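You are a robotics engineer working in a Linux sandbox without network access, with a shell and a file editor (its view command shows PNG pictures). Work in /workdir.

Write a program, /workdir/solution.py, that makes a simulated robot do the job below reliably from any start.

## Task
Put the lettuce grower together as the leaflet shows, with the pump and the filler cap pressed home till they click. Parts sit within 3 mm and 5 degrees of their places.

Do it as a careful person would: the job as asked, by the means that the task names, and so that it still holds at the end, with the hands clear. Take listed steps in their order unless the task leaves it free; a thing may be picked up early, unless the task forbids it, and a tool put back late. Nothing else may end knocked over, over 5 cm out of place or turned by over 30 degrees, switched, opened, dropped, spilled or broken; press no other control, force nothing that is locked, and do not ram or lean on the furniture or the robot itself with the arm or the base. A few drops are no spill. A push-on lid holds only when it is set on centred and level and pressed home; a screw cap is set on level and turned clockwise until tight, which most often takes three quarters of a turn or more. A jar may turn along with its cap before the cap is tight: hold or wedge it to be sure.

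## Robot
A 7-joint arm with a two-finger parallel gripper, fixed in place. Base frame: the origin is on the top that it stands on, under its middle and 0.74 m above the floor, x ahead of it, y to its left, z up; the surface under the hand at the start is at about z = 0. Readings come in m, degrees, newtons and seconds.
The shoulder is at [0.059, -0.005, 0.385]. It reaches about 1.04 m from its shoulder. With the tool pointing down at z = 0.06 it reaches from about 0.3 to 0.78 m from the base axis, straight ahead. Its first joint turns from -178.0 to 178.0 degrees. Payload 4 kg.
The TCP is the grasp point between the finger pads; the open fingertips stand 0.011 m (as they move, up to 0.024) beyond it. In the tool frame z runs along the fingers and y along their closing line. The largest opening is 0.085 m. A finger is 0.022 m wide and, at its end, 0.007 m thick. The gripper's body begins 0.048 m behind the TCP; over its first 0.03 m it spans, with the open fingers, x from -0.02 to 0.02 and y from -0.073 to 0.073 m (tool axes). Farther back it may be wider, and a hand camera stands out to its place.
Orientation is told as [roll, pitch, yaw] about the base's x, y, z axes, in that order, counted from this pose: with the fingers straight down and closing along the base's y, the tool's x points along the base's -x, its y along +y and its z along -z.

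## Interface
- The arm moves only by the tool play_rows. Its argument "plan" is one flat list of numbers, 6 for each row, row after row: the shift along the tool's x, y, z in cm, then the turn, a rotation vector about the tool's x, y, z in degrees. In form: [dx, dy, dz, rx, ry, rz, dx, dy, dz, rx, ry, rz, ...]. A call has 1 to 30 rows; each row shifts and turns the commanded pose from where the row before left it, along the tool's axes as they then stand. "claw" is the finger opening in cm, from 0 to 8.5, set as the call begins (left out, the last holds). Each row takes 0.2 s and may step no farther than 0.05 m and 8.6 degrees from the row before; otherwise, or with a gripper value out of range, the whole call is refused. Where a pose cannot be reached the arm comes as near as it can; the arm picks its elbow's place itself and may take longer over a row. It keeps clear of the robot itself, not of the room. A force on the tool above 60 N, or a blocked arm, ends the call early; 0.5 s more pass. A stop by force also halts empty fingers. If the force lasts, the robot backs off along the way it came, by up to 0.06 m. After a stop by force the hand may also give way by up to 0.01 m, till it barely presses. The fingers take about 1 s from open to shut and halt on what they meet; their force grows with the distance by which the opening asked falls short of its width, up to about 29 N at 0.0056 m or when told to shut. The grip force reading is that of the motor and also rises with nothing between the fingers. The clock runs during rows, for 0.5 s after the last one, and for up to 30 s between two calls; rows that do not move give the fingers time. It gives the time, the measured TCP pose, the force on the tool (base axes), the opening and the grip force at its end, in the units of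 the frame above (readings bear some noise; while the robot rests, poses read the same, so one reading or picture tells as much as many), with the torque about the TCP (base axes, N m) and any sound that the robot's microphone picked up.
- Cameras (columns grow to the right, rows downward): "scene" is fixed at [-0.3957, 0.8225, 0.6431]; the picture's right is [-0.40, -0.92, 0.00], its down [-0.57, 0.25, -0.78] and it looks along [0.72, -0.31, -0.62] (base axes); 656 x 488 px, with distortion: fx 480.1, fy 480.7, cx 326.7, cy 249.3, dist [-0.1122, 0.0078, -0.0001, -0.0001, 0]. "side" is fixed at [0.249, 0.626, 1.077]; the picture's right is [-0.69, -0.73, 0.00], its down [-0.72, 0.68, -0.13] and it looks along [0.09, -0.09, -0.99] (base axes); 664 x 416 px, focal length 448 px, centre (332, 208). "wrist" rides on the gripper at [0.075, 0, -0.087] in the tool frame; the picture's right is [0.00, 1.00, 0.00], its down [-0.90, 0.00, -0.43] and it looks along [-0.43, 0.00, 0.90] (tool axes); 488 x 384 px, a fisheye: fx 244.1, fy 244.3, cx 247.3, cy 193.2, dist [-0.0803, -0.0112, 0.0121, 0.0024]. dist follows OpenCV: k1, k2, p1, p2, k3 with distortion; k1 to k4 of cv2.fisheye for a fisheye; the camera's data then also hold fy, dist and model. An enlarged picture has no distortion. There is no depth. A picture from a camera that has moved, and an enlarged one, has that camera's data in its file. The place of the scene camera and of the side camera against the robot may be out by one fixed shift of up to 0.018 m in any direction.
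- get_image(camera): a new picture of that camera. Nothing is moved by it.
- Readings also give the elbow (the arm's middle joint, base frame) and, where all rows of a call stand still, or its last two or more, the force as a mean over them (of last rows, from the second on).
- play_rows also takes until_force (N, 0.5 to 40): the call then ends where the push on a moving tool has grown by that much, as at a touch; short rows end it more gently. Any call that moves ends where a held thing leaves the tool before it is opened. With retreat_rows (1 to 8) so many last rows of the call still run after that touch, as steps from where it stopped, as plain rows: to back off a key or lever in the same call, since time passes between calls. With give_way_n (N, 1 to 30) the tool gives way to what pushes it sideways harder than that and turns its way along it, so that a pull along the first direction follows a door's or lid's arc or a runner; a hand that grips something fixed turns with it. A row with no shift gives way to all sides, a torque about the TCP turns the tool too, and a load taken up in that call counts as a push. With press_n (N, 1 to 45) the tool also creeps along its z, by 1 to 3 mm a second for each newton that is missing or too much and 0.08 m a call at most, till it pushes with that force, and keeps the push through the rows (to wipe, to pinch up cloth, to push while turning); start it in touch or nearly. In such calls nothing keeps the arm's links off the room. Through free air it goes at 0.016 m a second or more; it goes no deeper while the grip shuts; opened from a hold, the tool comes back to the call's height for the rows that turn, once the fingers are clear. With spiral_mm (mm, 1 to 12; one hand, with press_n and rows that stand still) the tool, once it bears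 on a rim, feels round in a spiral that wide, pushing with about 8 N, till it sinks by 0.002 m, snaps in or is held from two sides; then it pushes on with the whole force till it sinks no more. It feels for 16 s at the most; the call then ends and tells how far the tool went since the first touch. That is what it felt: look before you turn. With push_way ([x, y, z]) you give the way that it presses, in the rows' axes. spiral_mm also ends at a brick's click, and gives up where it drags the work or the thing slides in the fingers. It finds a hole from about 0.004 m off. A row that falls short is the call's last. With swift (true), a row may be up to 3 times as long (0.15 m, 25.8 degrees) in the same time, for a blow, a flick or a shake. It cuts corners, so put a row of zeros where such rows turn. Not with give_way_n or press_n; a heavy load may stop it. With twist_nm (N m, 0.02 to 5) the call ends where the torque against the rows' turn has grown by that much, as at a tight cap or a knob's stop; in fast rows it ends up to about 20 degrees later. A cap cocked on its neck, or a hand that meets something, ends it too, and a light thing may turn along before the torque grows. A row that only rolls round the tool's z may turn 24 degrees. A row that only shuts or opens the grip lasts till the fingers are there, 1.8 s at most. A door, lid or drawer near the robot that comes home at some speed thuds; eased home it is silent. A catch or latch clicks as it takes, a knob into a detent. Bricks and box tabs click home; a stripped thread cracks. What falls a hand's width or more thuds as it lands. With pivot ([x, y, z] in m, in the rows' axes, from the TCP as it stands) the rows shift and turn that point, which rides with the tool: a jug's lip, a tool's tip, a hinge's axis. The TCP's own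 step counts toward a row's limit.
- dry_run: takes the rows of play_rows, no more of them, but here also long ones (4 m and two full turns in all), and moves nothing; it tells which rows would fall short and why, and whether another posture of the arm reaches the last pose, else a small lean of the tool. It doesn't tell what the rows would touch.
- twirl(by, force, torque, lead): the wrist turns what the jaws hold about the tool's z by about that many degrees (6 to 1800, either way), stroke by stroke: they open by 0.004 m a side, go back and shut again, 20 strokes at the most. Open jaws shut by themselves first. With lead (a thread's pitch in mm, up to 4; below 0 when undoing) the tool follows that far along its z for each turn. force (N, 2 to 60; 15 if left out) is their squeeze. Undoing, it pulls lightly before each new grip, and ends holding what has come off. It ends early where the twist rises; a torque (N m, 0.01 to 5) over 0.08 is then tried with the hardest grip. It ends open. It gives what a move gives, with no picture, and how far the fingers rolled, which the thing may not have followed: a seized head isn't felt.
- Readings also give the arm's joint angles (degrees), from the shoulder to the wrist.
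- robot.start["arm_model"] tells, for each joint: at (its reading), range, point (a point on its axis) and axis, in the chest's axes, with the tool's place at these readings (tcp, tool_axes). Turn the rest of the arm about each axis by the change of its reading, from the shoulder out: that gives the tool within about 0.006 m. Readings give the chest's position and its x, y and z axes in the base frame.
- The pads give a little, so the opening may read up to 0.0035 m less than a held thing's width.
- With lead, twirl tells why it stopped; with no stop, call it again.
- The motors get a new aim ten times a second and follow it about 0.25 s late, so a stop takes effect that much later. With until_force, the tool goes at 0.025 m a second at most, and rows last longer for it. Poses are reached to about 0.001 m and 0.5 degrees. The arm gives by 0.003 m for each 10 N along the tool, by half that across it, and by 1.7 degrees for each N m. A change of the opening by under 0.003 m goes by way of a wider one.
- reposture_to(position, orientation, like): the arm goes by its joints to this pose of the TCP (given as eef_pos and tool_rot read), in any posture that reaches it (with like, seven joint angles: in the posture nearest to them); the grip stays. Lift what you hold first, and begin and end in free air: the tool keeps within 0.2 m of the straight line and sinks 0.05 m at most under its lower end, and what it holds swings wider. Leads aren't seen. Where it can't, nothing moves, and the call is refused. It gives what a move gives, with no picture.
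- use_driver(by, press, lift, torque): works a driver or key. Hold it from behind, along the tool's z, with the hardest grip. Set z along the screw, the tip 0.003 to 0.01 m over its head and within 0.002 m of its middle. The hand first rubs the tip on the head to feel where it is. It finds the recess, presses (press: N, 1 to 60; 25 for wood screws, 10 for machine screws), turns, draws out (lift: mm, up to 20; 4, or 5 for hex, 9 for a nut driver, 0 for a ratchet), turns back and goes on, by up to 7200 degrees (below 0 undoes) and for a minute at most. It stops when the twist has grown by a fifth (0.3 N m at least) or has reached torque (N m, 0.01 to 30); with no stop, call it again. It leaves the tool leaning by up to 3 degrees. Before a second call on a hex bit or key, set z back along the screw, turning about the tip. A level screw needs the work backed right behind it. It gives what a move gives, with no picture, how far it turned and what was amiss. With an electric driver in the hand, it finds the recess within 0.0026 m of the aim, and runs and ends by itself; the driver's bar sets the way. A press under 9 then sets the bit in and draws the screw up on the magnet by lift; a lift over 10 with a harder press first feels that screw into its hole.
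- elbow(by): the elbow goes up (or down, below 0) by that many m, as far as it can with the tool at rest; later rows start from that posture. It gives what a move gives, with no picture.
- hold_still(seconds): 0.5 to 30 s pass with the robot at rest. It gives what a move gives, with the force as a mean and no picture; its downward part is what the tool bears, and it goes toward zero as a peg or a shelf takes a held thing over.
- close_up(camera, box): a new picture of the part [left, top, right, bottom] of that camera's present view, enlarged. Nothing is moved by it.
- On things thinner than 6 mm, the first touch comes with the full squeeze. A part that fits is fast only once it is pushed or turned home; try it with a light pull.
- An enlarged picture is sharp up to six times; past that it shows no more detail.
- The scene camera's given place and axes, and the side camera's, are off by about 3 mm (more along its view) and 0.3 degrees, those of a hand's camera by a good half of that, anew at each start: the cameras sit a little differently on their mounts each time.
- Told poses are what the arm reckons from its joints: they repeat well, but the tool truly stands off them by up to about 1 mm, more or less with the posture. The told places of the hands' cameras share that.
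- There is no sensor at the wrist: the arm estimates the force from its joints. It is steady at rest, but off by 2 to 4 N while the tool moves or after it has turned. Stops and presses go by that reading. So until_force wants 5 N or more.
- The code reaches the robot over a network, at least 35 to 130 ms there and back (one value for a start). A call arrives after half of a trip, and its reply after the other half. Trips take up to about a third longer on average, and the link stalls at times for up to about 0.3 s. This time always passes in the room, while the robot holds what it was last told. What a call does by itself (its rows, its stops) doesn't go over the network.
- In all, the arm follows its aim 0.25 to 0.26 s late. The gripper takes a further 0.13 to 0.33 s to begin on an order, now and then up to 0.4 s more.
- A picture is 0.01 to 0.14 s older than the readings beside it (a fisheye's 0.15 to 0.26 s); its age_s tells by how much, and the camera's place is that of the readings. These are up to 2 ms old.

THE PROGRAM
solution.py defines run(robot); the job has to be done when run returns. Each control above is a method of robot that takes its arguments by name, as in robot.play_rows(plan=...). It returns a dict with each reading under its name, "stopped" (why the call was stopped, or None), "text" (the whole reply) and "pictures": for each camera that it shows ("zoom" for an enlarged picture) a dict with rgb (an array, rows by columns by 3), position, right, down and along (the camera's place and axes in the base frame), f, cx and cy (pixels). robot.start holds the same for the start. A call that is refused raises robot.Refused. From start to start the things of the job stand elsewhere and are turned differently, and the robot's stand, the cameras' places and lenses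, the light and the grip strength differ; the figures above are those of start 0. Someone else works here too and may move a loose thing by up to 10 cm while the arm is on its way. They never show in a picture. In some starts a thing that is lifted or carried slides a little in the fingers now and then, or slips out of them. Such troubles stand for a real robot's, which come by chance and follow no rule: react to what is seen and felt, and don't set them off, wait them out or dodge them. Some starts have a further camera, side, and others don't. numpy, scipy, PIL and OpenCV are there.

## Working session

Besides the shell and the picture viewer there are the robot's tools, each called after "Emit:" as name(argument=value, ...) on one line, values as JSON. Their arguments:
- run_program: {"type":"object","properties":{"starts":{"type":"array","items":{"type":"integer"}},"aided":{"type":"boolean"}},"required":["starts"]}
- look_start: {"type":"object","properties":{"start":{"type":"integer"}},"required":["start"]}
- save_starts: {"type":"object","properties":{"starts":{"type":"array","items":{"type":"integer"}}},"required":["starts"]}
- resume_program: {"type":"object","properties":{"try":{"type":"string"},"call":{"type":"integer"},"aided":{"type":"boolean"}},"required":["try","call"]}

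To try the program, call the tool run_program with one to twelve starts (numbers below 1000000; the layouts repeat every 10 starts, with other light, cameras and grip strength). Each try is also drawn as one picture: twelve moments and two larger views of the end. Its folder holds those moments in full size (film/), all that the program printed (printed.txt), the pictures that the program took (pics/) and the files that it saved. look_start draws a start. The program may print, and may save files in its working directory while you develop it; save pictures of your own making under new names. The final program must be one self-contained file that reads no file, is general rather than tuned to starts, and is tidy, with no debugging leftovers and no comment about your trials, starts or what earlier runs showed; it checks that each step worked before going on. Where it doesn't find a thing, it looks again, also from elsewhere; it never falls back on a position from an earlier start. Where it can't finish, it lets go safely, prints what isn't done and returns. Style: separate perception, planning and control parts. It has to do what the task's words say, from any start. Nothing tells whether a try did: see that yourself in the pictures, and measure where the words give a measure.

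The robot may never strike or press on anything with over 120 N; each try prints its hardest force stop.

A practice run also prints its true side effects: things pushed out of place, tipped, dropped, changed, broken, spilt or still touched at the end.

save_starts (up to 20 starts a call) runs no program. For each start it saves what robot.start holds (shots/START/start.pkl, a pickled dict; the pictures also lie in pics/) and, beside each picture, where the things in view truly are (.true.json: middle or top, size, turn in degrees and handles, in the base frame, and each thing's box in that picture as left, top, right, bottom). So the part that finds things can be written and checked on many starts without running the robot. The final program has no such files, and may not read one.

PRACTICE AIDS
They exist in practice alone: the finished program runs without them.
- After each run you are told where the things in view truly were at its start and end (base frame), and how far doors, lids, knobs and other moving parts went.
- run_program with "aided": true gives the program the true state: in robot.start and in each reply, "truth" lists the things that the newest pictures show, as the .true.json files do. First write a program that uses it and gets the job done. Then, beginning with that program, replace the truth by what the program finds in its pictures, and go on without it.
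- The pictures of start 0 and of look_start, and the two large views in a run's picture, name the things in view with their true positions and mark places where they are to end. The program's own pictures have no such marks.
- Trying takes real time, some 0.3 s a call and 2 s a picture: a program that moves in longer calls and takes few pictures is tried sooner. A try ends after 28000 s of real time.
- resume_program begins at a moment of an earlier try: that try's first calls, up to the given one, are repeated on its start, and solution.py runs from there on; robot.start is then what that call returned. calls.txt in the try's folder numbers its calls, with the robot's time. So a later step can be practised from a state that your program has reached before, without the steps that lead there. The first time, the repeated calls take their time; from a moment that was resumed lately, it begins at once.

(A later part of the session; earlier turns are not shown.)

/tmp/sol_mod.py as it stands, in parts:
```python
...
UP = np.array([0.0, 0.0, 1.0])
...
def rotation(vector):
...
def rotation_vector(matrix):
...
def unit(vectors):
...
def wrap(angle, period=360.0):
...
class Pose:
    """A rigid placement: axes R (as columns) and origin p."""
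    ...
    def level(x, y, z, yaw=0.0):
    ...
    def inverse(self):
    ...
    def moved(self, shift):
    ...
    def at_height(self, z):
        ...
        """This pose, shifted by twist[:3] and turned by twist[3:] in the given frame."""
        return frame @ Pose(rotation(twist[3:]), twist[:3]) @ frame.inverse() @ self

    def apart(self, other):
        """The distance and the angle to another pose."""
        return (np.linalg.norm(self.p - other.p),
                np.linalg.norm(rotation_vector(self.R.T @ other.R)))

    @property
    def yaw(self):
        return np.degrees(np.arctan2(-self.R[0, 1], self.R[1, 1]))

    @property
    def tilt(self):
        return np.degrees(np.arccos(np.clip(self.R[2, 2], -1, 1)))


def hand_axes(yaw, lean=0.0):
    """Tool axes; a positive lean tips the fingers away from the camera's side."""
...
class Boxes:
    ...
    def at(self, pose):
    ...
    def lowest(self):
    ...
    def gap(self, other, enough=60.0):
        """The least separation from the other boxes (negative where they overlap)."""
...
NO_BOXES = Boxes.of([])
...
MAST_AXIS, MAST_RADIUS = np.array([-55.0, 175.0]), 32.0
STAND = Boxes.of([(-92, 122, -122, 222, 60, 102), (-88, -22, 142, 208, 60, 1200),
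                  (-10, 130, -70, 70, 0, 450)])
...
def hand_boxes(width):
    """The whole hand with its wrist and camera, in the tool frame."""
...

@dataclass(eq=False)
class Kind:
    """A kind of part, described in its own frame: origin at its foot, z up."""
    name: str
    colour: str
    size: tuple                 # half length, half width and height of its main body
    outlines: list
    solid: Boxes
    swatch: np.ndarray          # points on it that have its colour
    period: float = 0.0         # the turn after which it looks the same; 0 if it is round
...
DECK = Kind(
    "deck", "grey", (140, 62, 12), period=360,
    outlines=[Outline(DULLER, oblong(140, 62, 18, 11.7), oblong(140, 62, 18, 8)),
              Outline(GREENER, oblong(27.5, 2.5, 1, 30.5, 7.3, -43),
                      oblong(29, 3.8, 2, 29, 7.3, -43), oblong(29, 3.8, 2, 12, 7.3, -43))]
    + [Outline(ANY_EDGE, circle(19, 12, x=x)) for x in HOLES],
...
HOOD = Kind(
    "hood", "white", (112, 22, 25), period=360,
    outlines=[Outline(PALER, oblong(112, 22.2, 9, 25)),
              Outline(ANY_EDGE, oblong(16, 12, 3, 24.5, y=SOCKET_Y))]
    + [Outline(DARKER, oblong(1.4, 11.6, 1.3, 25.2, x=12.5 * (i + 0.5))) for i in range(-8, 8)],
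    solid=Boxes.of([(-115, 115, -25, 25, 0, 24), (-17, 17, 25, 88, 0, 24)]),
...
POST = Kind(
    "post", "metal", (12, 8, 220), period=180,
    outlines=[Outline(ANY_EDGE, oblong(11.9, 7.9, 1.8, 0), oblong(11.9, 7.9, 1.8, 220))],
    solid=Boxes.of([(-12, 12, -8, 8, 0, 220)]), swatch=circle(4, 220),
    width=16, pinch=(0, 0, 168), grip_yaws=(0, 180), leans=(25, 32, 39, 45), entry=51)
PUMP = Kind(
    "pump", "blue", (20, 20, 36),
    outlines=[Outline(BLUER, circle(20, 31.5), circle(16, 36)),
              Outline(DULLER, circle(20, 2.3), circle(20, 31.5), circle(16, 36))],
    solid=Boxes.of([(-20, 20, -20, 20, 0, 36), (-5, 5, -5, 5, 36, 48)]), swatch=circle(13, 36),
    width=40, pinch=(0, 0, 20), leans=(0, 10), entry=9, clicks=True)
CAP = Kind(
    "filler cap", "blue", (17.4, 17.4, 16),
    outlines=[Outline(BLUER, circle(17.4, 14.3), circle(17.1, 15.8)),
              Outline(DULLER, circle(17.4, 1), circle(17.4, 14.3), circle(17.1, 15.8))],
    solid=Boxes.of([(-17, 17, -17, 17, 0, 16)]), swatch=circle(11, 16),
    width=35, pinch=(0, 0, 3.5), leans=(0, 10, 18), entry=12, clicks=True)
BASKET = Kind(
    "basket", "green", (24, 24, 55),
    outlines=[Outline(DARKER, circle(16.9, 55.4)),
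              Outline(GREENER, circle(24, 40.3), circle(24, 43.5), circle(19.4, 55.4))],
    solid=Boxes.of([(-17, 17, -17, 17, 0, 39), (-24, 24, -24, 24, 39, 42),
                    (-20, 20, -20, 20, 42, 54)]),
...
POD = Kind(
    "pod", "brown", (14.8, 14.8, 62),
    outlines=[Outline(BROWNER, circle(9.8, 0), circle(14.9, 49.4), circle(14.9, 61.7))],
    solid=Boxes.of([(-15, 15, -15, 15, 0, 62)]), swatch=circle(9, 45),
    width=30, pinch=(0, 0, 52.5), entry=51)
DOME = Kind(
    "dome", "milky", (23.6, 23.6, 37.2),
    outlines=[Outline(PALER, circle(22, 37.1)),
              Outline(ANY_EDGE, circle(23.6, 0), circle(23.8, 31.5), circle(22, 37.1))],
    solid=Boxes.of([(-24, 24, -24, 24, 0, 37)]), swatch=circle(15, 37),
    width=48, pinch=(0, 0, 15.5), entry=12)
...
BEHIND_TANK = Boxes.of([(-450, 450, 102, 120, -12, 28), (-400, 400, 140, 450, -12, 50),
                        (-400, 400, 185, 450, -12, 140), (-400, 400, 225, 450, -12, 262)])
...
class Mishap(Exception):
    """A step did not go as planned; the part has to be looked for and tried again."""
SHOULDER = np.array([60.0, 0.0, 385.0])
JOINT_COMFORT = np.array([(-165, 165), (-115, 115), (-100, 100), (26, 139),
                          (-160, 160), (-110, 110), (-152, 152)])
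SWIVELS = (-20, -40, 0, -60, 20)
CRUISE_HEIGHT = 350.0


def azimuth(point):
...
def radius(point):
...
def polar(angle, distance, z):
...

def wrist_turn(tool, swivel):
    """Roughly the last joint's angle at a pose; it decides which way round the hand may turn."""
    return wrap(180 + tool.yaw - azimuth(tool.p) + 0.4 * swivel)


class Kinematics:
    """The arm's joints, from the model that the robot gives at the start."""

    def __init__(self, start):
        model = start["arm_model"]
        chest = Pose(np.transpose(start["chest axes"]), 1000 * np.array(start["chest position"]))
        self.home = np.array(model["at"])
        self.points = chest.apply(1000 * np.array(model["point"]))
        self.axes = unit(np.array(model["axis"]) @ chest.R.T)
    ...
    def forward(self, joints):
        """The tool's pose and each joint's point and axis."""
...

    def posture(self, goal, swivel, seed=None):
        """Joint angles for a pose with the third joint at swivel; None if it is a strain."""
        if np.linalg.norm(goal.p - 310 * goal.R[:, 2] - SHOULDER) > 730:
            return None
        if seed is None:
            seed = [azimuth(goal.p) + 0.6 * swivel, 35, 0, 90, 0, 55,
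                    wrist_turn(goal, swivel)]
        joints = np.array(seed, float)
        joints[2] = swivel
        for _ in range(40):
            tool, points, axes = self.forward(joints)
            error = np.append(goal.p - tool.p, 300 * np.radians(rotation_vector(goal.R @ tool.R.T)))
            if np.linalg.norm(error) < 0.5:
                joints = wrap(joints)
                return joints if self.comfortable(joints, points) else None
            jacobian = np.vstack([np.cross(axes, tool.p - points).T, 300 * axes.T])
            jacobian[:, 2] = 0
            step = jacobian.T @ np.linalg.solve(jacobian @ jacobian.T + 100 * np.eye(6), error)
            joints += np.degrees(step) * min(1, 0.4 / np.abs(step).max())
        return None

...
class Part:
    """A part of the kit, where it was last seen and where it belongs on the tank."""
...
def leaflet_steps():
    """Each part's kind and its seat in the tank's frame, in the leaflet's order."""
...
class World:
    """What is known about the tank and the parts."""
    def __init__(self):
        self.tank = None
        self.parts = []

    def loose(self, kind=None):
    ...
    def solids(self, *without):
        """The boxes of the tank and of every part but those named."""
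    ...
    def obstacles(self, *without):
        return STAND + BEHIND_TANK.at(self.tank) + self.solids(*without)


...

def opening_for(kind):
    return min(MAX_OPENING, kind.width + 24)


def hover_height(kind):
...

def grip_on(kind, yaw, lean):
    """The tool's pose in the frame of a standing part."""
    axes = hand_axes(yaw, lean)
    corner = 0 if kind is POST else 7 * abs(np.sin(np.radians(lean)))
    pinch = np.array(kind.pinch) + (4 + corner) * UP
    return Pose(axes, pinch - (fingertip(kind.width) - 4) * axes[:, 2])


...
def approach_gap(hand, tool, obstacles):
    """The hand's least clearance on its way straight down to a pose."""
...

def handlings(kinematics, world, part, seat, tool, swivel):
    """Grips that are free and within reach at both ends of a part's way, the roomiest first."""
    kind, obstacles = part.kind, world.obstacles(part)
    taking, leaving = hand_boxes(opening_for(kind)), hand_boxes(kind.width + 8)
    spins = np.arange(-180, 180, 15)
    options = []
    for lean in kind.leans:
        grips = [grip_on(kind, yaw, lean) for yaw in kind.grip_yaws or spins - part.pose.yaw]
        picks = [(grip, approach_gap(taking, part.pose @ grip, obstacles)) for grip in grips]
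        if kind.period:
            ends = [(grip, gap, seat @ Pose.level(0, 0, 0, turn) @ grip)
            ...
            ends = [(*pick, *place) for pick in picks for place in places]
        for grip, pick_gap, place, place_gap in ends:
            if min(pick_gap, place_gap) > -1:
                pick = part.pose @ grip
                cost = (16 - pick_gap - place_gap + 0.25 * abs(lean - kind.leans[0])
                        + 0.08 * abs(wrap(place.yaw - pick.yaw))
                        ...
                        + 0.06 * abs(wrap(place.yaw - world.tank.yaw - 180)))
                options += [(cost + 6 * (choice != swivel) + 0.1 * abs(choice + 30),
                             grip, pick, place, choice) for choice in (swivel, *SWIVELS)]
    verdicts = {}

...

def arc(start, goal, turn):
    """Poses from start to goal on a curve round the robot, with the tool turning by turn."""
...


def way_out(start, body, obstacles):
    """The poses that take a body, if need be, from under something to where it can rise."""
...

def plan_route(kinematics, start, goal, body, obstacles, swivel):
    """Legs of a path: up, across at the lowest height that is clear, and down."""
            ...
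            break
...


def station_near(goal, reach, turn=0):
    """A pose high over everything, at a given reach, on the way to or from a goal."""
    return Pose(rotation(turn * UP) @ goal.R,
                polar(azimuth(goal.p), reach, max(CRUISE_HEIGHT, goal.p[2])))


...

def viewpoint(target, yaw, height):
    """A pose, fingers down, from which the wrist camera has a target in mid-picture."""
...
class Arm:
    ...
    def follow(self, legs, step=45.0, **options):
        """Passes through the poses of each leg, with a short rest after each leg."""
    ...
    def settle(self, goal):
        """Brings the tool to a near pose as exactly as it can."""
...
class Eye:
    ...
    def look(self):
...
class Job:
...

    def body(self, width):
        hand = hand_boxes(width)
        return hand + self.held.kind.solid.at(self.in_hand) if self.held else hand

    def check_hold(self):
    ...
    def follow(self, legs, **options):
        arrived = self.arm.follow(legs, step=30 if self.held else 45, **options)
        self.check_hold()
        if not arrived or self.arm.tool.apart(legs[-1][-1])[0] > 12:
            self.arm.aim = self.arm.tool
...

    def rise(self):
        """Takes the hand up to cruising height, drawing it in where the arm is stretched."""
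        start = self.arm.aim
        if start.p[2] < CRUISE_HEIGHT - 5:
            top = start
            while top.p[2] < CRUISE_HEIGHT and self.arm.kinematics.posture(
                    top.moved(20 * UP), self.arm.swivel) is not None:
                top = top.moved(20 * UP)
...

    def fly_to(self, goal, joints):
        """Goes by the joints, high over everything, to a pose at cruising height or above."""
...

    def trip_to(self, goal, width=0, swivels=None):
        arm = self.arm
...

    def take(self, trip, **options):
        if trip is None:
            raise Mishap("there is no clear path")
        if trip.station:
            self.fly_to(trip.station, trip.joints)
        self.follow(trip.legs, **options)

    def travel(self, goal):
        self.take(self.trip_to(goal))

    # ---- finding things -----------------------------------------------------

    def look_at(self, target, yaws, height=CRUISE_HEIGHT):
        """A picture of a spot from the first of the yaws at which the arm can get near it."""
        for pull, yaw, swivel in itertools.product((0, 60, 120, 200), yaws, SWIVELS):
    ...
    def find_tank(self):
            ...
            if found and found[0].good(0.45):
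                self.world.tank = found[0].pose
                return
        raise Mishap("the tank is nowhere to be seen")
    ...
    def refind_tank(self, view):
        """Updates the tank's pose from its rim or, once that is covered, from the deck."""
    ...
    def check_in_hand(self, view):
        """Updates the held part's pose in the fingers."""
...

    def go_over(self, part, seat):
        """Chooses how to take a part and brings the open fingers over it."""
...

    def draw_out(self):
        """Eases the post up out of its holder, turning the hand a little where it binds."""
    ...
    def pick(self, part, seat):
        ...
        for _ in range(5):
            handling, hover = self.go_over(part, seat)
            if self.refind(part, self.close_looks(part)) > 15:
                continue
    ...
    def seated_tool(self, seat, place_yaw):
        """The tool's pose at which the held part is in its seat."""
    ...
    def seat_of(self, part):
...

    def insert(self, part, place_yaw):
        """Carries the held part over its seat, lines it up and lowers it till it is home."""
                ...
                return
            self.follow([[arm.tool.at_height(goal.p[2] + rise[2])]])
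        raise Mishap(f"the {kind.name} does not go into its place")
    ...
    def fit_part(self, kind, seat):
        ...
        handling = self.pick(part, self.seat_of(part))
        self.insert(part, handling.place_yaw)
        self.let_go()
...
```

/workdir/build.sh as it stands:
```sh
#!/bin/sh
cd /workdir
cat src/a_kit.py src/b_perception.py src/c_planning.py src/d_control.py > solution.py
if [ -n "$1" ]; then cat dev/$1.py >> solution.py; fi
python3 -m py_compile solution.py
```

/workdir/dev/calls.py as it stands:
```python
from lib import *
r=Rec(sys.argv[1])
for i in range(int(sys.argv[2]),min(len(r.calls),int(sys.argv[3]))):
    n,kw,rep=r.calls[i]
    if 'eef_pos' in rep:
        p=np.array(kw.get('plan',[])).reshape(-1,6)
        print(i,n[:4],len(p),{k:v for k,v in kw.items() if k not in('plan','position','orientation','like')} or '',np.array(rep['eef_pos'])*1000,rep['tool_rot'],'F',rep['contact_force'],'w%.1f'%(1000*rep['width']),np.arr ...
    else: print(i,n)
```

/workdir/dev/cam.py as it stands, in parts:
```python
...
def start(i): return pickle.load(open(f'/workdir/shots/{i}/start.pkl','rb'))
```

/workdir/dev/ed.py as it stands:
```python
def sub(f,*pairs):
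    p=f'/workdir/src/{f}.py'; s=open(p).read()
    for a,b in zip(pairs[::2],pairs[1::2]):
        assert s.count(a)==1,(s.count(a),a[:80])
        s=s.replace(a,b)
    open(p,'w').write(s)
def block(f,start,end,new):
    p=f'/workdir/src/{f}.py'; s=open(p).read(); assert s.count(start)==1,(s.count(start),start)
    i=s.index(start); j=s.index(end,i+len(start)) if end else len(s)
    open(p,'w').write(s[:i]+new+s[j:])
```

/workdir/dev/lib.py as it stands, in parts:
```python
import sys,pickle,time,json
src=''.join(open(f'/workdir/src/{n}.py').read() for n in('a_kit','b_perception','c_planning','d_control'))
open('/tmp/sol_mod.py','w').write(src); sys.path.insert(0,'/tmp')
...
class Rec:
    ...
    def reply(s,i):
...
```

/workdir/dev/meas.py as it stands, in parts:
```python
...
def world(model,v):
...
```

View /workdir/runs/019_start24/film.png

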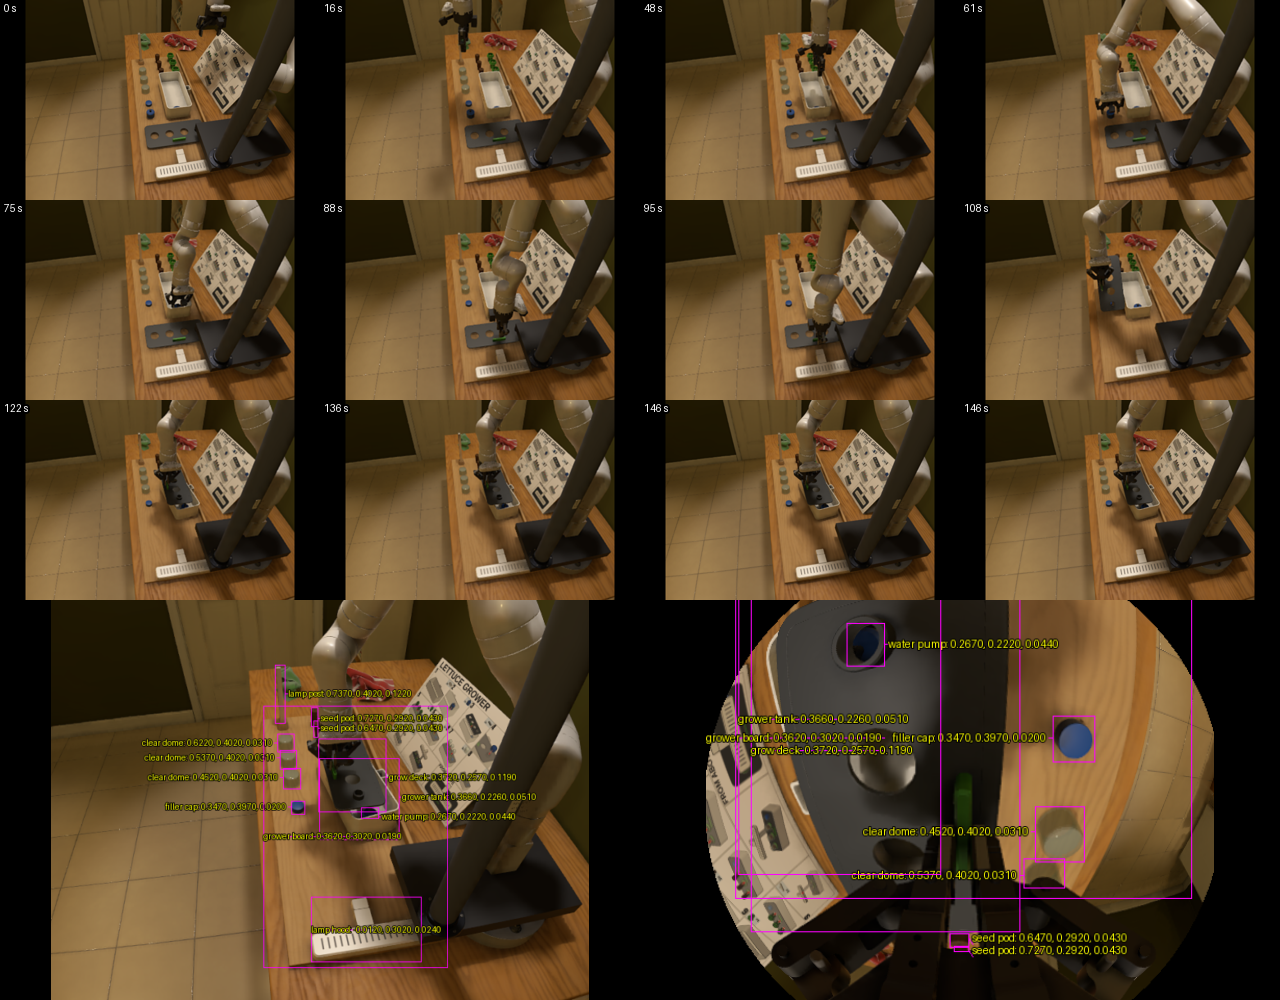

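```bash
cd /workdir/dev; cat > t2.py <<'E'
from lib import *
def swivel(K,j):
    t,P,A=K.forward(np.array(j)); S_,E,W=P[1],P[3],P[5]
    ax=unit(W-S_); u=unit(UP-ax*(ax@UP)); e=E-S_
    return np.degrees(np.arctan2(e@np.cross(ax,u),e@u))
def sim(K,j,tool,rows,Wt,pull=0,home=None):
    j=np.array(j,float); t0=K.forward(j)[0]; g=t0
    for row in rows:
        for h in range(2):
            g=g@Pose(rotation(row[3:]/2),row[:3]*5)
            for _ in range(3):
                t,P,A=K.forward(j)
                e=np.append(g.p-t.p,300*np.radians(rotation_vector(g.R@t.R.T)))
                J=np.vstack([np.cross(A,t.p-P).T,300*A.T])*Wt
                j+=np.degrees(Wt*(J.T@np.linalg.solve(J@J.T+10*np.eye(6),e)))
    return j
for run in ('019_start24','019_start20'):
  r=Rec(run); K=Kinematics(r.d['start']); prev=r.d['start']; k=0
  for i,(n,kw,rep) in enumerate(r.calls):
    if 'joint angles' not in rep: continue
    if n=='play_rows' and not rep['stopped']:
        rows=np.array(kw['plan']).reshape(-1,6)
        if np.abs(np.array(rep['joint angles'])-prev['joint angles']).max()>15:
            j=sim(K,prev['joint angles'],None,rows,np.ones(7)); k+=1
            if k<24: print(i,np.array(rep['joint angles']).round(),'sw %.0f->%.0f'%(swivel(K,prev['joint angles']),swivel(K,rep['joint angles'])),'pinv sw %.0f'%swivel(K,j),(j-rep['joint angles']).round())
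    prev=rep
E
python3 t2.py
```

```text
14 [ 59.  30.  25. 110. -18.  44. -94.] sw 6->-12 pinv sw -12 [-0. -1.  0.  2.  0. -1.  1.]
16 [ 42.  27.   3. 112.  -2.  41. -29.] sw -12->-1 pinv sw -1 [ 0.  0.  0. -0. -0.  0.  0.]
18 [ 24.  29. -19. 111.  14.  42.  38.] sw -1->10 pinv sw 10 [ 0. -0.  0.  0. -0. -0.  0.]
20 [ 11.  35. -40. 108.  30.  48. 103.] sw 10->23 pinv sw 24 [-0.  0. -1. -0.  1.  0. -1.]
22 [ 42.  48. -32. 105.  40.  38.  82.] sw 23->24 pinv sw 24 [ 0. -0.  0.  0. -0. -1.  0.]
30 [ 32.  44. -24. 126.  52.  20.  80.] sw 23->17 pinv sw 17 [ 1. -0.  1.  0. -0. -1.  1.]
40 [  2.  15. -59. 108.  14.  65. 114.] sw 19->16 pinv sw 16 [ 0. -0.  1.  0. -0. -0.  0.]
43 [ 69.  37. -19. 135.  48.  15. 137.] sw 4->12 pinv sw 12 [ 0. -0.  1.  0.  0. -0. -0.]
48 [ 87.  47.   5. 136.  56.  -4. 131.] sw 12->-2 pinv sw -2 [-0. -0. -0. -0. -1.  0.  1.]
52 [ 30.  17. -66. 109.  17.  65. 168.] sw -2->20 pinv sw 14 [ 6. -3.  9.  0. -4. -1.  5.]
55 [ 56.  45.   3.  88.  -3.  48. 128.] sw -2->-1 pinv sw -2 [ 1. -0.  1.  1. -1. -1.  0.]
57 [ 46.  38.   3. 109.  -3.  33. 138.] sw -1->-1 pinv sw -0 [-1.  0. -1. -0.  1.  1. -1.]
14 [ 74.  37.  24.  95. -18.  52. -96.] sw 13->-14 pinv sw -14 [ 0. -1.  0.  2.  0. -1.  0.]
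16 [ 59.  34.   2.  97.  -1.  49. -30.] sw -14->-0 pinv sw -1 [-0. -0.  0.  0. -1. -0.  1.]
18 [ 43.  37. -20.  96.  16.  51.  38.] sw -0->13 pinv sw 13 [ 0. -0.  1.  0. -0. -0.  0.]
20 [ 32.  43. -40.  92.  32.  57. 104.] sw 13->28 pinv sw 29 [-0.  0. -1. -0.  1.  1. -0.]
22 [ 58.  58. -32.  78.  34.  54.  82.] sw 28->28 pinv sw 28 [ 0. -0.  0.  0. -0. -0. -0.]
31 [ 49.  50. -28. 107.  41.  33.  76.] sw 28->22 pinv sw 22 [ 0. -0.  0. -0. -0.  0.  0.]
41 [ 65.  48. -40. 118.  72.  31. 112.] sw 22->30 pinv sw 29 [ 1. -1.  1.  1.  0. -1. -1.]
46 [ 70.  54. -31. 118.  88.  24.  97.] sw 30->26 pinv sw 27 [-1.  0. -1. -0.  0.  1. -0.]
50 [ 58.  57. -28.  66.  38.  62.  88.] sw 26->24 pinv sw 24 [-1. -1.  1.  2. -1. -1.  1.]
52 [ 50.  47. -26.  96.  42.  44.  81.] sw 24->20 pinv sw 20 [ 0. -0.  0.  0.  0. -0. -0.]
61 [ 51.  63. -32.  71.  34.  56.  92.] sw 21->29 pinv sw 29 [ 0. -0.  0.  0. -0. -0. -0.]
70 [ 46.  43. -34. 108.  36.  39.  80.] sw 28->23 pinv sw 23 [ 0. -0.  0.  0. -0. -0. -0.]
80 [ 20.  58. -36.  75.  36.  58. 118.] sw 24->31 pinv sw 31 [ 0.  0.  0. -1. -0.  1.  1.]
89 [ 38.  44. -37. 100.  34.  48.  89.] sw 31->26 pinv sw 26 [-0.  0. -0. -0. -1.  0.  1.]
99 [ 20.  66. -37.  55.  36.  69. 129.] sw 26->34 pinv sw 34 [-0. -0. -0.  0.  0. -0. -0.]
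108 [ 33.  47. -37.  92.  34.  52.  97.] sw 34->27 pinv sw 27 [ 0. -0. -0.  0.  1. -0. -1.]
118 [ 21.  68. -33.  48.  40.  64. 130.] sw 27->32 pinv sw 32 [ 0. -0. -0.  0.  0.  0. -0.]
127 [ 36.  46. -30.  91.  41.  49.  95.] sw 31->22 pinv sw 23 [ 0.  0. -0. -0.  1.  0. -1.]
137 [ 30.  64. -35.  58.  34.  67. 118.] sw 22->32 pinv sw 32 [ 0. -0.  0.  0.  0. -0. -0.]
146 [ 38.  41. -38.  99.  31.  51.  91.] sw 32->25 pinv sw 25 [-0. -0. -0.  0.  0. -0. -0.]
157 [ 32.  73. -35.  34.  34.  80. 130.] sw 25->35 pinv sw 35 [-0. -0. -0.  1.  0. -1. -0.]
166 [ 32.  45. -38.  90.  32.  56. 100.] sw 34->27 pinv sw 27 [ 0.  0.  0. -1. -1.  1.  1.]
177 [ 32.  70. -28.  42.  44.  63. 122.] sw 28->28 pinv sw 28 [-0. -0. -0.  1.  0. -0. -0.]
```

```bash
cd /workdir/dev
cat > e.py <<'E'
from ed import *
sub('c_planning','''JOINT_COMFORT = np.array([(-165, 165), (-115, 115), (-100, 100), (26, 139),
                          (-160, 160), (-110, 110), (-152, 152)])
SWIVELS = (-20, -40, 0, -60, 20)
CRUISE_HEIGHT = 350.0
''','''JOINT_COMFORT = np.array([(-165, 165), (-115, 115), (-120, 120), (24, 141),
                          (-160, 160), (-110, 110), (-162, 162)])
SWIVELS = (-20, -45, 5, -70, 30)    # angles of the third joint, which swings the elbow aside
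CRUISE_HEIGHT = 350.0
CROSSING_HEIGHT = 100.0             # nothing that the hand carries crosses the board lower than this
''')
block('c_planning','def wrist_turn(','class Kinematics','''def steps_between(start, goal):
    """Evenly spaced poses after start, up to goal."""
    shift, turn = goal.p - start.p, rotation_vector(start.R.T @ goal.R)
    count = int(np.ceil(max(np.linalg.norm(shift) / 30, np.linalg.norm(turn) / 10)))
    return [Pose(start.R @ rotation(turn * i / count), start.p + shift * i / count)
            for i in range(1, count + 1)]


''')
block('c_planning','    def posture(self','@dataclass(eq=False)\nclass Part','''    def solve(self, joints, goal, free=np.ones(7)):
        """The joint angles at a pose, reached by the least motion; None if they are a strain."""
        if np.linalg.norm(goal.p - 310 * goal.R[:, 2] - SHOULDER) > 730:
            return None
        for _ in range(30):
            tool, points, axes = self.forward(joints)
            error = np.append(goal.p - tool.p, 300 * np.radians(rotation_vector(goal.R @ tool.R.T)))
            if np.linalg.norm(error) < 1.5:
                return joints if self.comfortable(joints, points) else None
            jacobian = np.vstack([np.cross(axes, tool.p - points).T, 300 * axes.T]) * free
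            step = jacobian.T @ np.linalg.solve(jacobian @ jacobian.T + 30 * np.eye(6), error)
            joints = wrap(joints + np.degrees(step) * min(1, 0.4 / np.abs(step).max()))
        return None

    @staticmethod
    def comfortable(joints, points):
        links = np.vstack([np.linspace(points[a], points[b], 12) for a, b in ((1, 3), (3, 5), (5, 6))])
        off_mast = np.linalg.norm(links[:, :2] - MAST_AXIS, axis=1).min() - MAST_RADIUS
        return off_mast > 72 and ((joints > JOINT_COMFORT[:, 0]) & (joints < JOINT_COMFORT[:, 1])).all()

    def posture(self, goal, swivel):
        """Joint angles for a pose, with the elbow up and the third joint at swivel."""
        seed = [azimuth(goal.p) + 0.6 * swivel, 35, swivel, 90, 0, 55,
                wrap(180 + goal.yaw - azimuth(goal.p) + 0.4 * swivel)]
        return self.solve(np.array(seed), goal, free=np.arange(7) != 2)

    def track(self, joints, poses):
        """The joint angles after a way through the poses; None if the arm cannot follow it."""
        for pose in itertools.chain(*map(steps_between, poses, poses[1:])):
            previous, joints = joints, self.solve(joints, pose)
            if joints is None or np.abs(joints - previous).max() > 22:
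                return None
        return joints


''')
block('c_planning','@dataclass(eq=False)\nclass Handling','def opening_for','''@dataclass(eq=False)
class Handling:
    """How a part is to be taken and set down."""
    grip: Pose              # the tool in the part's frame
    pick: Pose              # the tool where it takes the part
    place: Pose             # the tool where it leaves it


''')
sub('c_planning','def grip_on(','''def aiming_height(kind):
    """How far over its seat a part is lined up: clear of the mouth even if it has slid."""
    return kind.entry + 10 + slide_margin(kind)


def slide_margin(kind):
    return 25 if kind.period else 7


def laden_hand(kind, in_hand):
    """The hand with a part in it, and the room that the part takes if it slides."""
    sunk = in_hand @ Pose(p=-(slide_margin(kind) - 7) * UP)
    return hand_boxes(kind.width) + kind.solid.at(in_hand) + kind.solid.at(sunk)


def grip_on(''')
block('c_planning','def handlings(','    kind, obstacles','''def handlings(kinematics, world, part, seat, tool):
    """Grips that are free and within reach at both ends of a part's way, the roomiest first."""
''')
block('c_planning','                options += [(cost','def arc(','''                options.append((cost, Handling(grip, pick, place)))
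    verdicts = {}

    def reachable(pose, top):
        key = (*pose.p.round(), *pose.R.round(2).flat)
        if key not in verdicts:
            postures = (kinematics.posture(pose.at_height(top), swivel) for swivel in SWIVELS)
            verdicts[key] = any(joints is not None and kinematics.solve(joints, pose) is not None
                                for joints in postures)
        return verdicts[key]

    for _, handling in sorted(options, key=lambda option: option[0]):
        top = max(150 + handling.grip.p[2], handling.place.p[2] + aiming_height(kind) + 8)
        if reachable(handling.pick, top) and reachable(handling.place, top):
            yield handling


''')
block('c_planning','def plan_route(','def station_near','''def crossing(start, goal, turn, heights, body, obstacles):
    """The lowest clear curve from over start to over goal; None if there is none."""
    for z in heights:
        poses = arc(start.at_height(max(z, start.p[2])), goal.at_height(max(z, goal.p[2])), turn)
        if all(body.at(pose).lowest() > CROSSING_HEIGHT and body.at(pose).gap(obstacles, 15) >= 12
               for pose in poses):
            return poses
    return None


@dataclass
class Trip:
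    """The legs of a path and, if the posture has to change first, where and to what."""
    legs: list
    end_joints: np.ndarray
    station: Pose = None
    station_joints: np.ndarray = None


def plan_route(kinematics, joints, start, goal, body, obstacles):
    """A trip up, across and down that the arm can follow from its posture; or None."""
    exits = way_out(start, body, obstacles)
    sweep_angle = wrap(azimuth(goal.p) - azimuth(start.p))
    turn = wrap(joints[6] + goal.yaw - start.yaw - sweep_angle) - joints[6] + sweep_angle
    for floor in sorted({goal.p[2], min(start.p[2], goal.p[2])}, reverse=True):
        poses = crossing(exits[-1], goal, turn, np.arange(floor, 520, 12), body, obstacles)
        end_joints = poses and kinematics.track(joints, [*exits, *poses, goal])
        if end_joints is not None:
            return Trip([[pose] for pose in exits[1:]] + [poses[:1], poses[1:], [goal]], end_joints)
    return None


''')
block('c_planning','@dataclass\nclass Trip:\n    """The legs of a path and, if the posture has to change first, where and to what."""\n    legs: list\n    station','def viewpoint','''def trips(kinematics, joints, start, goal, body, obstacles):
    """Clear ways to a goal: directly, then by way of stations where the posture is changed."""
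    direct = plan_route(kinematics, joints, start, goal, body, obstacles)
    if direct:
        yield direct
    for reach, swivel in itertools.product((np.clip(radius(goal.p), 380, 560), 470), SWIVELS):
        station = station_near(goal, reach)
        posture = kinematics.posture(station, swivel)
        trip = posture is not None and plan_route(kinematics, posture, station, goal, body, obstacles)
        if trip:
            yield Trip(trip.legs, trip.end_joints, station, posture)


def can_carry(kinematics, world, part, handling, joints):
    """Whether the arm, from its posture over a part, can take it and bring it to its place."""
    kind, pick, place = part.kind, handling.pick, handling.place
    over_place = place.moved(aiming_height(kind) * UP)
    joints = kinematics.track(joints, [pick.moved(hover_height(kind) * UP), pick])
    carry = joints is not None and plan_route(
        kinematics, joints, pick, over_place, laden_hand(kind, handling.grip.inverse()),
        world.obstacles(part))
    return bool(carry) and kinematics.track(carry.end_joints, [over_place, place]) is not None


def plan_fetch(kinematics, world, part, seat, joints, start, width):
    """A handling of a part, and a trip to over it, from which its whole way can be done."""
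    body = hand_boxes(max(width, opening_for(part.kind)))
    for handling in itertools.islice(handlings(kinematics, world, part, seat, start), 12):
        hover = handling.pick.moved(hover_height(part.kind) * UP)
        for trip in trips(kinematics, joints, start, hover, body, world.obstacles()):
            if can_carry(kinematics, world, part, handling, trip.end_joints):
                return handling, trip
    raise Mishap(f"no grip on the {part.kind.name} is free and within reach")


def plan_rise(kinematics, joints, start, body, obstacles):
    """Legs of a path up to cruising height, drawing the hand in where the arm is stretched."""
    for reach in (np.clip(radius(start.p), 380, 600), 470):
        trip = plan_route(kinematics, joints, start, station_near(start, reach), body, obstacles)
        if trip:
            return trip.legs
    exits = way_out(start, body, obstacles)
    return [[pose] for pose in (*exits[1:], exits[-1].moved(90 * UP), station_near(start, 470))]


''')
sub('c_planning','''def station_near(goal, reach, turn=0):
    """A pose high over everything, at a given reach, on the way to or from a goal."""
    return Pose(rotation(turn * UP) @ goal.R,
                polar(azimuth(goal.p), reach, max(CRUISE_HEIGHT, goal.p[2])))
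''','''def station_near(goal, reach):
    """A pose high over everything, at a given reach, on the way to or from a goal."""
    return Pose(goal.R, polar(azimuth(goal.p), reach, max(CRUISE_HEIGHT, goal.p[2])))
''','return STAND + BEHIND_TANK.at(self.tank) + self.solids(*without)','''behind = BEHIND_TANK.at(self.first_tank) if self.first_tank else NO_BOXES
        return STAND + behind + self.solids(*without)''',
'''        self.tank = None
''','''        self.tank = None
        self.first_tank = None      # where the tank stood at first, which tells where the board is
''')
sub('d_control','''    @property
    def swivel(self):
        return self.reply["joint angles"][2]
''','''    @property
    def joints(self):
        return np.array(self.reply["joint angles"])
''','''    def body(self, width):
        hand = hand_boxes(width)
        return hand + self.held.kind.solid.at(self.in_hand) if self.held else hand
''','''    def body(self):
        return laden_hand(self.held.kind, self.in_hand) if self.held else hand_boxes(self.arm.width)
''','self.world.tank = found[0].pose\n','self.world.tank = self.world.first_tank = found[0].pose\n')
block('d_control','    def rise(self):','    def fly_to','''    def rise(self):
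        arm = self.arm
        if arm.aim.p[2] < CRUISE_HEIGHT - 5:
            self.follow(plan_rise(arm.kinematics, arm.joints, arm.aim, self.body(),
                                  self.world.obstacles(self.held)))

''')
block('d_control','    def trip_to(','    # ---- finding things','''    def take(self, trip, **options):
        if trip.station:
            self.fly_to(trip.station, trip.station_joints)
        self.follow(trip.legs, **options)

    def travel(self, goal):
        arm = self.arm
        trip = next(trips(arm.kinematics, arm.joints, arm.aim, goal, self.body(),
                          self.world.obstacles(self.held)), None)
        if trip is None:
            raise Mishap("there is no clear path")
        self.take(trip)

''')
block('d_control','    def go_over(','    def draw_out','')
sub('d_control','''            handling, hover = self.go_over(part, seat)
''','''            handling, trip = plan_fetch(arm.kinematics, self.world, part, seat,
                                        arm.joints, arm.aim, arm.width)
            self.take(trip, claw=opening_for(kind) / 10)
            hover = arm.aim
''','self.insert(part, handling.place_yaw)','self.insert(part, handling.place.yaw)')
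block('d_control','    def insert(','            self.check_hold()\n            arm.clicked','''    def line_up(self, part, place_yaw):
        """Brings the held part over its seat; gives the tool's pose at which it will be home."""
        kind, lift = part.kind, aiming_height(part.kind) * UP
        for _ in range(3):
            goal = self.seated_tool(self.seat_of(part), place_yaw)
            if kind is DECK:
                self.travel(goal.moved(lift + self.world.tank.R @ (0, -125, 0)))
                self.refind_tank(self.eye.look())
                goal = self.seated_tool(self.seat_of(part), place_yaw)
            self.travel(goal.moved(lift))
            view = self.eye.look()
            self.check_in_hand(view)
            if kind is not DECK:
                self.refind_tank(view)
            before, goal = goal, self.seated_tool(self.seat_of(part), place_yaw)
            distance, angle = goal.apart(before)
            if distance < 8 and angle < 3:
                break
        self.arm.settle(goal.moved((kind.entry + 12) * UP))
        return goal

    def insert(self, part, place_yaw):
        """Lines the held part up and lowers it till it is home."""
        kind, arm = part.kind, self.arm
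        for attempt in range(4):
            goal = self.line_up(part, place_yaw)
''')
sub('d_control','arm.tool.at_height(goal.p[2] + rise[2])','arm.tool.at_height(goal.p[2] + aiming_height(kind))')
E
python3 e.py
cat > plan_test.py <<'E'
from lib import *
def world_for(dx,dy):
    w=World(); L=lambda x,y,yaw=180:Pose.level(x+dx,y+dy,12,yaw); w.tank=w.first_tank=L(322,408)
    w.parts=[Part(DECK,L(88,448,-90)),Part(HOOD,L(-92.5,453,-90)),Part(PUMP,L(217,548,0)),Part(CAP,L(297,548,0)),Part(POST,L(687,553))]
    w.parts+=[Part(DOME,L(x,553,0)) for x in(402,487,572)]+[Part(POD,L(x,443,0)) for x in(517,597,677)]+[Part(BASKET,L(x,353,0)) for x in(522,602,682)]
    return w
if __name__=='__main__':
  K=Kinematics(pickle.load(open('../shots/0/start.pkl','rb')))
  for off in((0,0),(50,-150)):
    w=world_for(*off); tool=Pose(hand_axes(-10),(322+off[0],408+off[1],215)); J=K.posture(tool,-40)
    for kind,seat in leaflet_steps():
        t=time.time(); part=min(w.loose(kind),key=lambda p:p.pose.apart(w.tank)[0]); seat=w.tank@seat
        try: h,trip=plan_fetch(K,w,part,seat,J,tool,50)
        except Mishap as m: print(m); part.fitted=True; part.pose=seat; continue
        pick,place=h.pick,h.place; J1=K.track(trip.end_joints,[trip.legs[-1][-1],pick]); over=place.moved(aiming_height(kind)*UP)
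        c=plan_route(K,J1,pick,over,laden_hand(kind,h.grip.inverse()),w.obstacles(part)); J2=K.track(c.end_joints,[over,place])
        print(f"{kind.name:10s} yaw {pick.yaw:4.0f}->{place.yaw:4.0f} lean {180-pick.tilt:3.0f} st {trip.station and trip.station_joints[2]} gaps {approach_gap(hand_boxes(opening_for(kind)),pick,w.obstacles(part)):.0f} {approach_gap(hand_boxes(kind.width+8),place,w.obstacles(part)):.0f}",
              'z',round(trip.legs[-2][-1].p[2]),(round(c.legs[-2][0].p[2]),len(c.legs)),J1[[2,3,5,6]].round(),J2[[2,3,5,6]].round(),round(time.time()-t,1))
        part.fitted=True; part.pose=seat; tool=place.moved(hover_height(kind)*UP); J=K.track(J2,[place,tool])
E
python3 plan_test.py
```

```text
pump       yaw   -0->  -0 lean   0 st None gaps 8 1 z 126 (148, 3) [-33.  78.  49.  78.] [-29. 107.  32.  70.] 0.1
deck       yaw   90->  -0 lean   0 st None gaps 8 8 z 121 (162, 3) [-46. 107.  44. 121.] [-36.  90.  49.  89.] 0.0
filler cap yaw   -0->  -0 lean   0 st None gaps 8 7 z 122 (149, 3) [-33.  71.  52.  88.] [-34. 107.  39.  74.] 0.1
basket     yaw   -0->  -0 lean   0 st None gaps 8 8 z 138 (175, 3) [-37.  76.  54. 115.] [-36. 102.  42.  83.] 0.3
basket     yaw   -0->  -0 lean   0 st None gaps 8 7 z 138 (175, 3) [-38.  57.  63. 126.] [-37.  94.  47.  93.] 0.2
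basket     yaw   -0->  -0 lean  10 st None gaps 8 7 z 139 (176, 3) [-35.  50.  59. 127.] [-31.  93.  45.  88.] 0.3
pod        yaw   -0->  -0 lean   0 st None gaps 8 3 z 148 (202, 3) [-38.  60.  62. 114.] [-37. 102.  44.  83.] 0.3
pod        yaw   -0->  -0 lean   0 st None gaps 8 3 z 148 (202, 3) [-38.  37.  73. 127.] [-38.  94.  49.  93.] 0.3
pod        yaw   -0->  -0 lean  18 st None gaps 8 2 z 149 (203, 3) [-31.  45.  58. 118.] [-26.  98.  42.  76.] 0.3
dome       yaw   -0->  -0 lean   0 st None gaps 8 4 z 120 (174, 3) [-37.  55.  62. 101.] [-38. 102.  45.  83.] 0.3
dome       yaw  -15-> -15 lean   0 st None gaps 8 5 z 120 (174, 3) [-35.  36.  70. 100.] [-36.  94.  48.  80.] 0.3
dome       yaw   15->  -0 lean  10 st None gaps 8 8 z 121 (175, 3) [-38.  32.  66. 131.] [-34.  92.  47.  88.] 0.3
post       yaw   -0->  -0 lean  45 st None gaps 8 8 z 273 (352, 3) [-20.  45.  56.  92.] [-24. 127.  60.  23.] 0.6
hood       yaw   -0-> -90 lean   0 st None gaps 8 8 z 122 (313, 3) [-35. 101.  37.  30.] [-32.  97.  56.  17.] 0.1
pump       yaw   -0->  -0 lean   0 st None gaps 8 1 z 126 (148, 3) [-26. 106.  31.  79.] [-14. 128.  13.  75.] 0.1
deck       yaw   90->  -0 lean   0 st None gaps 8 8 z 121 (162, 5) [-33. 135.  26.  93.] [-28. 109.  35. 103.] 0.1
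filler cap yaw   -0->  -0 lean   0 st None gaps 8 7 z 122 (161, 3) [-23.  97.  33.  95.] [-23. 128.  22.  89.] 0.1
basket     yaw   -0->  -0 lean   0 st None gaps 8 8 z 138 (175, 3) [-30.  83.  47. 132.] [-27. 120.  28.  99.] 0.3
basket     yaw   -0->  -0 lean   0 st None gaps 8 7 z 138 (175, 3) [-32.  63.  58. 141.] [-30. 110.  36. 109.] 0.3
basket     yaw   -0->  -0 lean   0 st None gaps 8 8 z 138 (175, 3) [-33.  34.  73. 152.] [-32.  98.  43. 117.] 0.2
pod        yaw   -0->  -0 lean   0 st None gaps 8 3 z 148 (202, 3) [-32.  75.  53. 126.] [-30. 119.  31.  99.] 0.3
pod        yaw   -0->  -0 lean   0 st None gaps 8 3 z 148 (202, 3) [-34.  54.  64. 136.] [-33. 109.  38. 109.] 0.2
pod        yaw   -0->  -0 lean  10 st None gaps 8 3 z 148 (202, 3) [-31.  46.  60. 137.] [-26. 107.  33. 102.] 0.2
dome       yaw   -0->  -0 lean   0 st None gaps 8 4 z 120 (174, 3) [-30.  80.  46. 107.] [-32. 119.  32.  98.] 0.2
dome       yaw  -15-> -15 lean   0 st None gaps 8 5 z 120 (174, 3) [-29.  64.  55. 105.] [-30. 109.  37.  96.] 0.2
dome       yaw   -0->  -0 lean   0 st None gaps 8 8 z 120 (174, 3) [-34.  39.  69. 131.] [-35.  97.  46. 116.] 0.2
post       yaw   -0->  -0 lean  25 st None gaps 8 8 z 277 (356, 3) [-29.  45.  59. 123.] [-32. 138.  30.  60.] 0.1
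hood       yaw   -0-> -90 lean  10 st None gaps 8 8 z 123 (314, 5) [ -6. 133.  -6.  30.] [-51. 116.  42.  40.] 0.1
```

```bash
cd /workdir; ./build.sh shim
```

```text
(no output)
```

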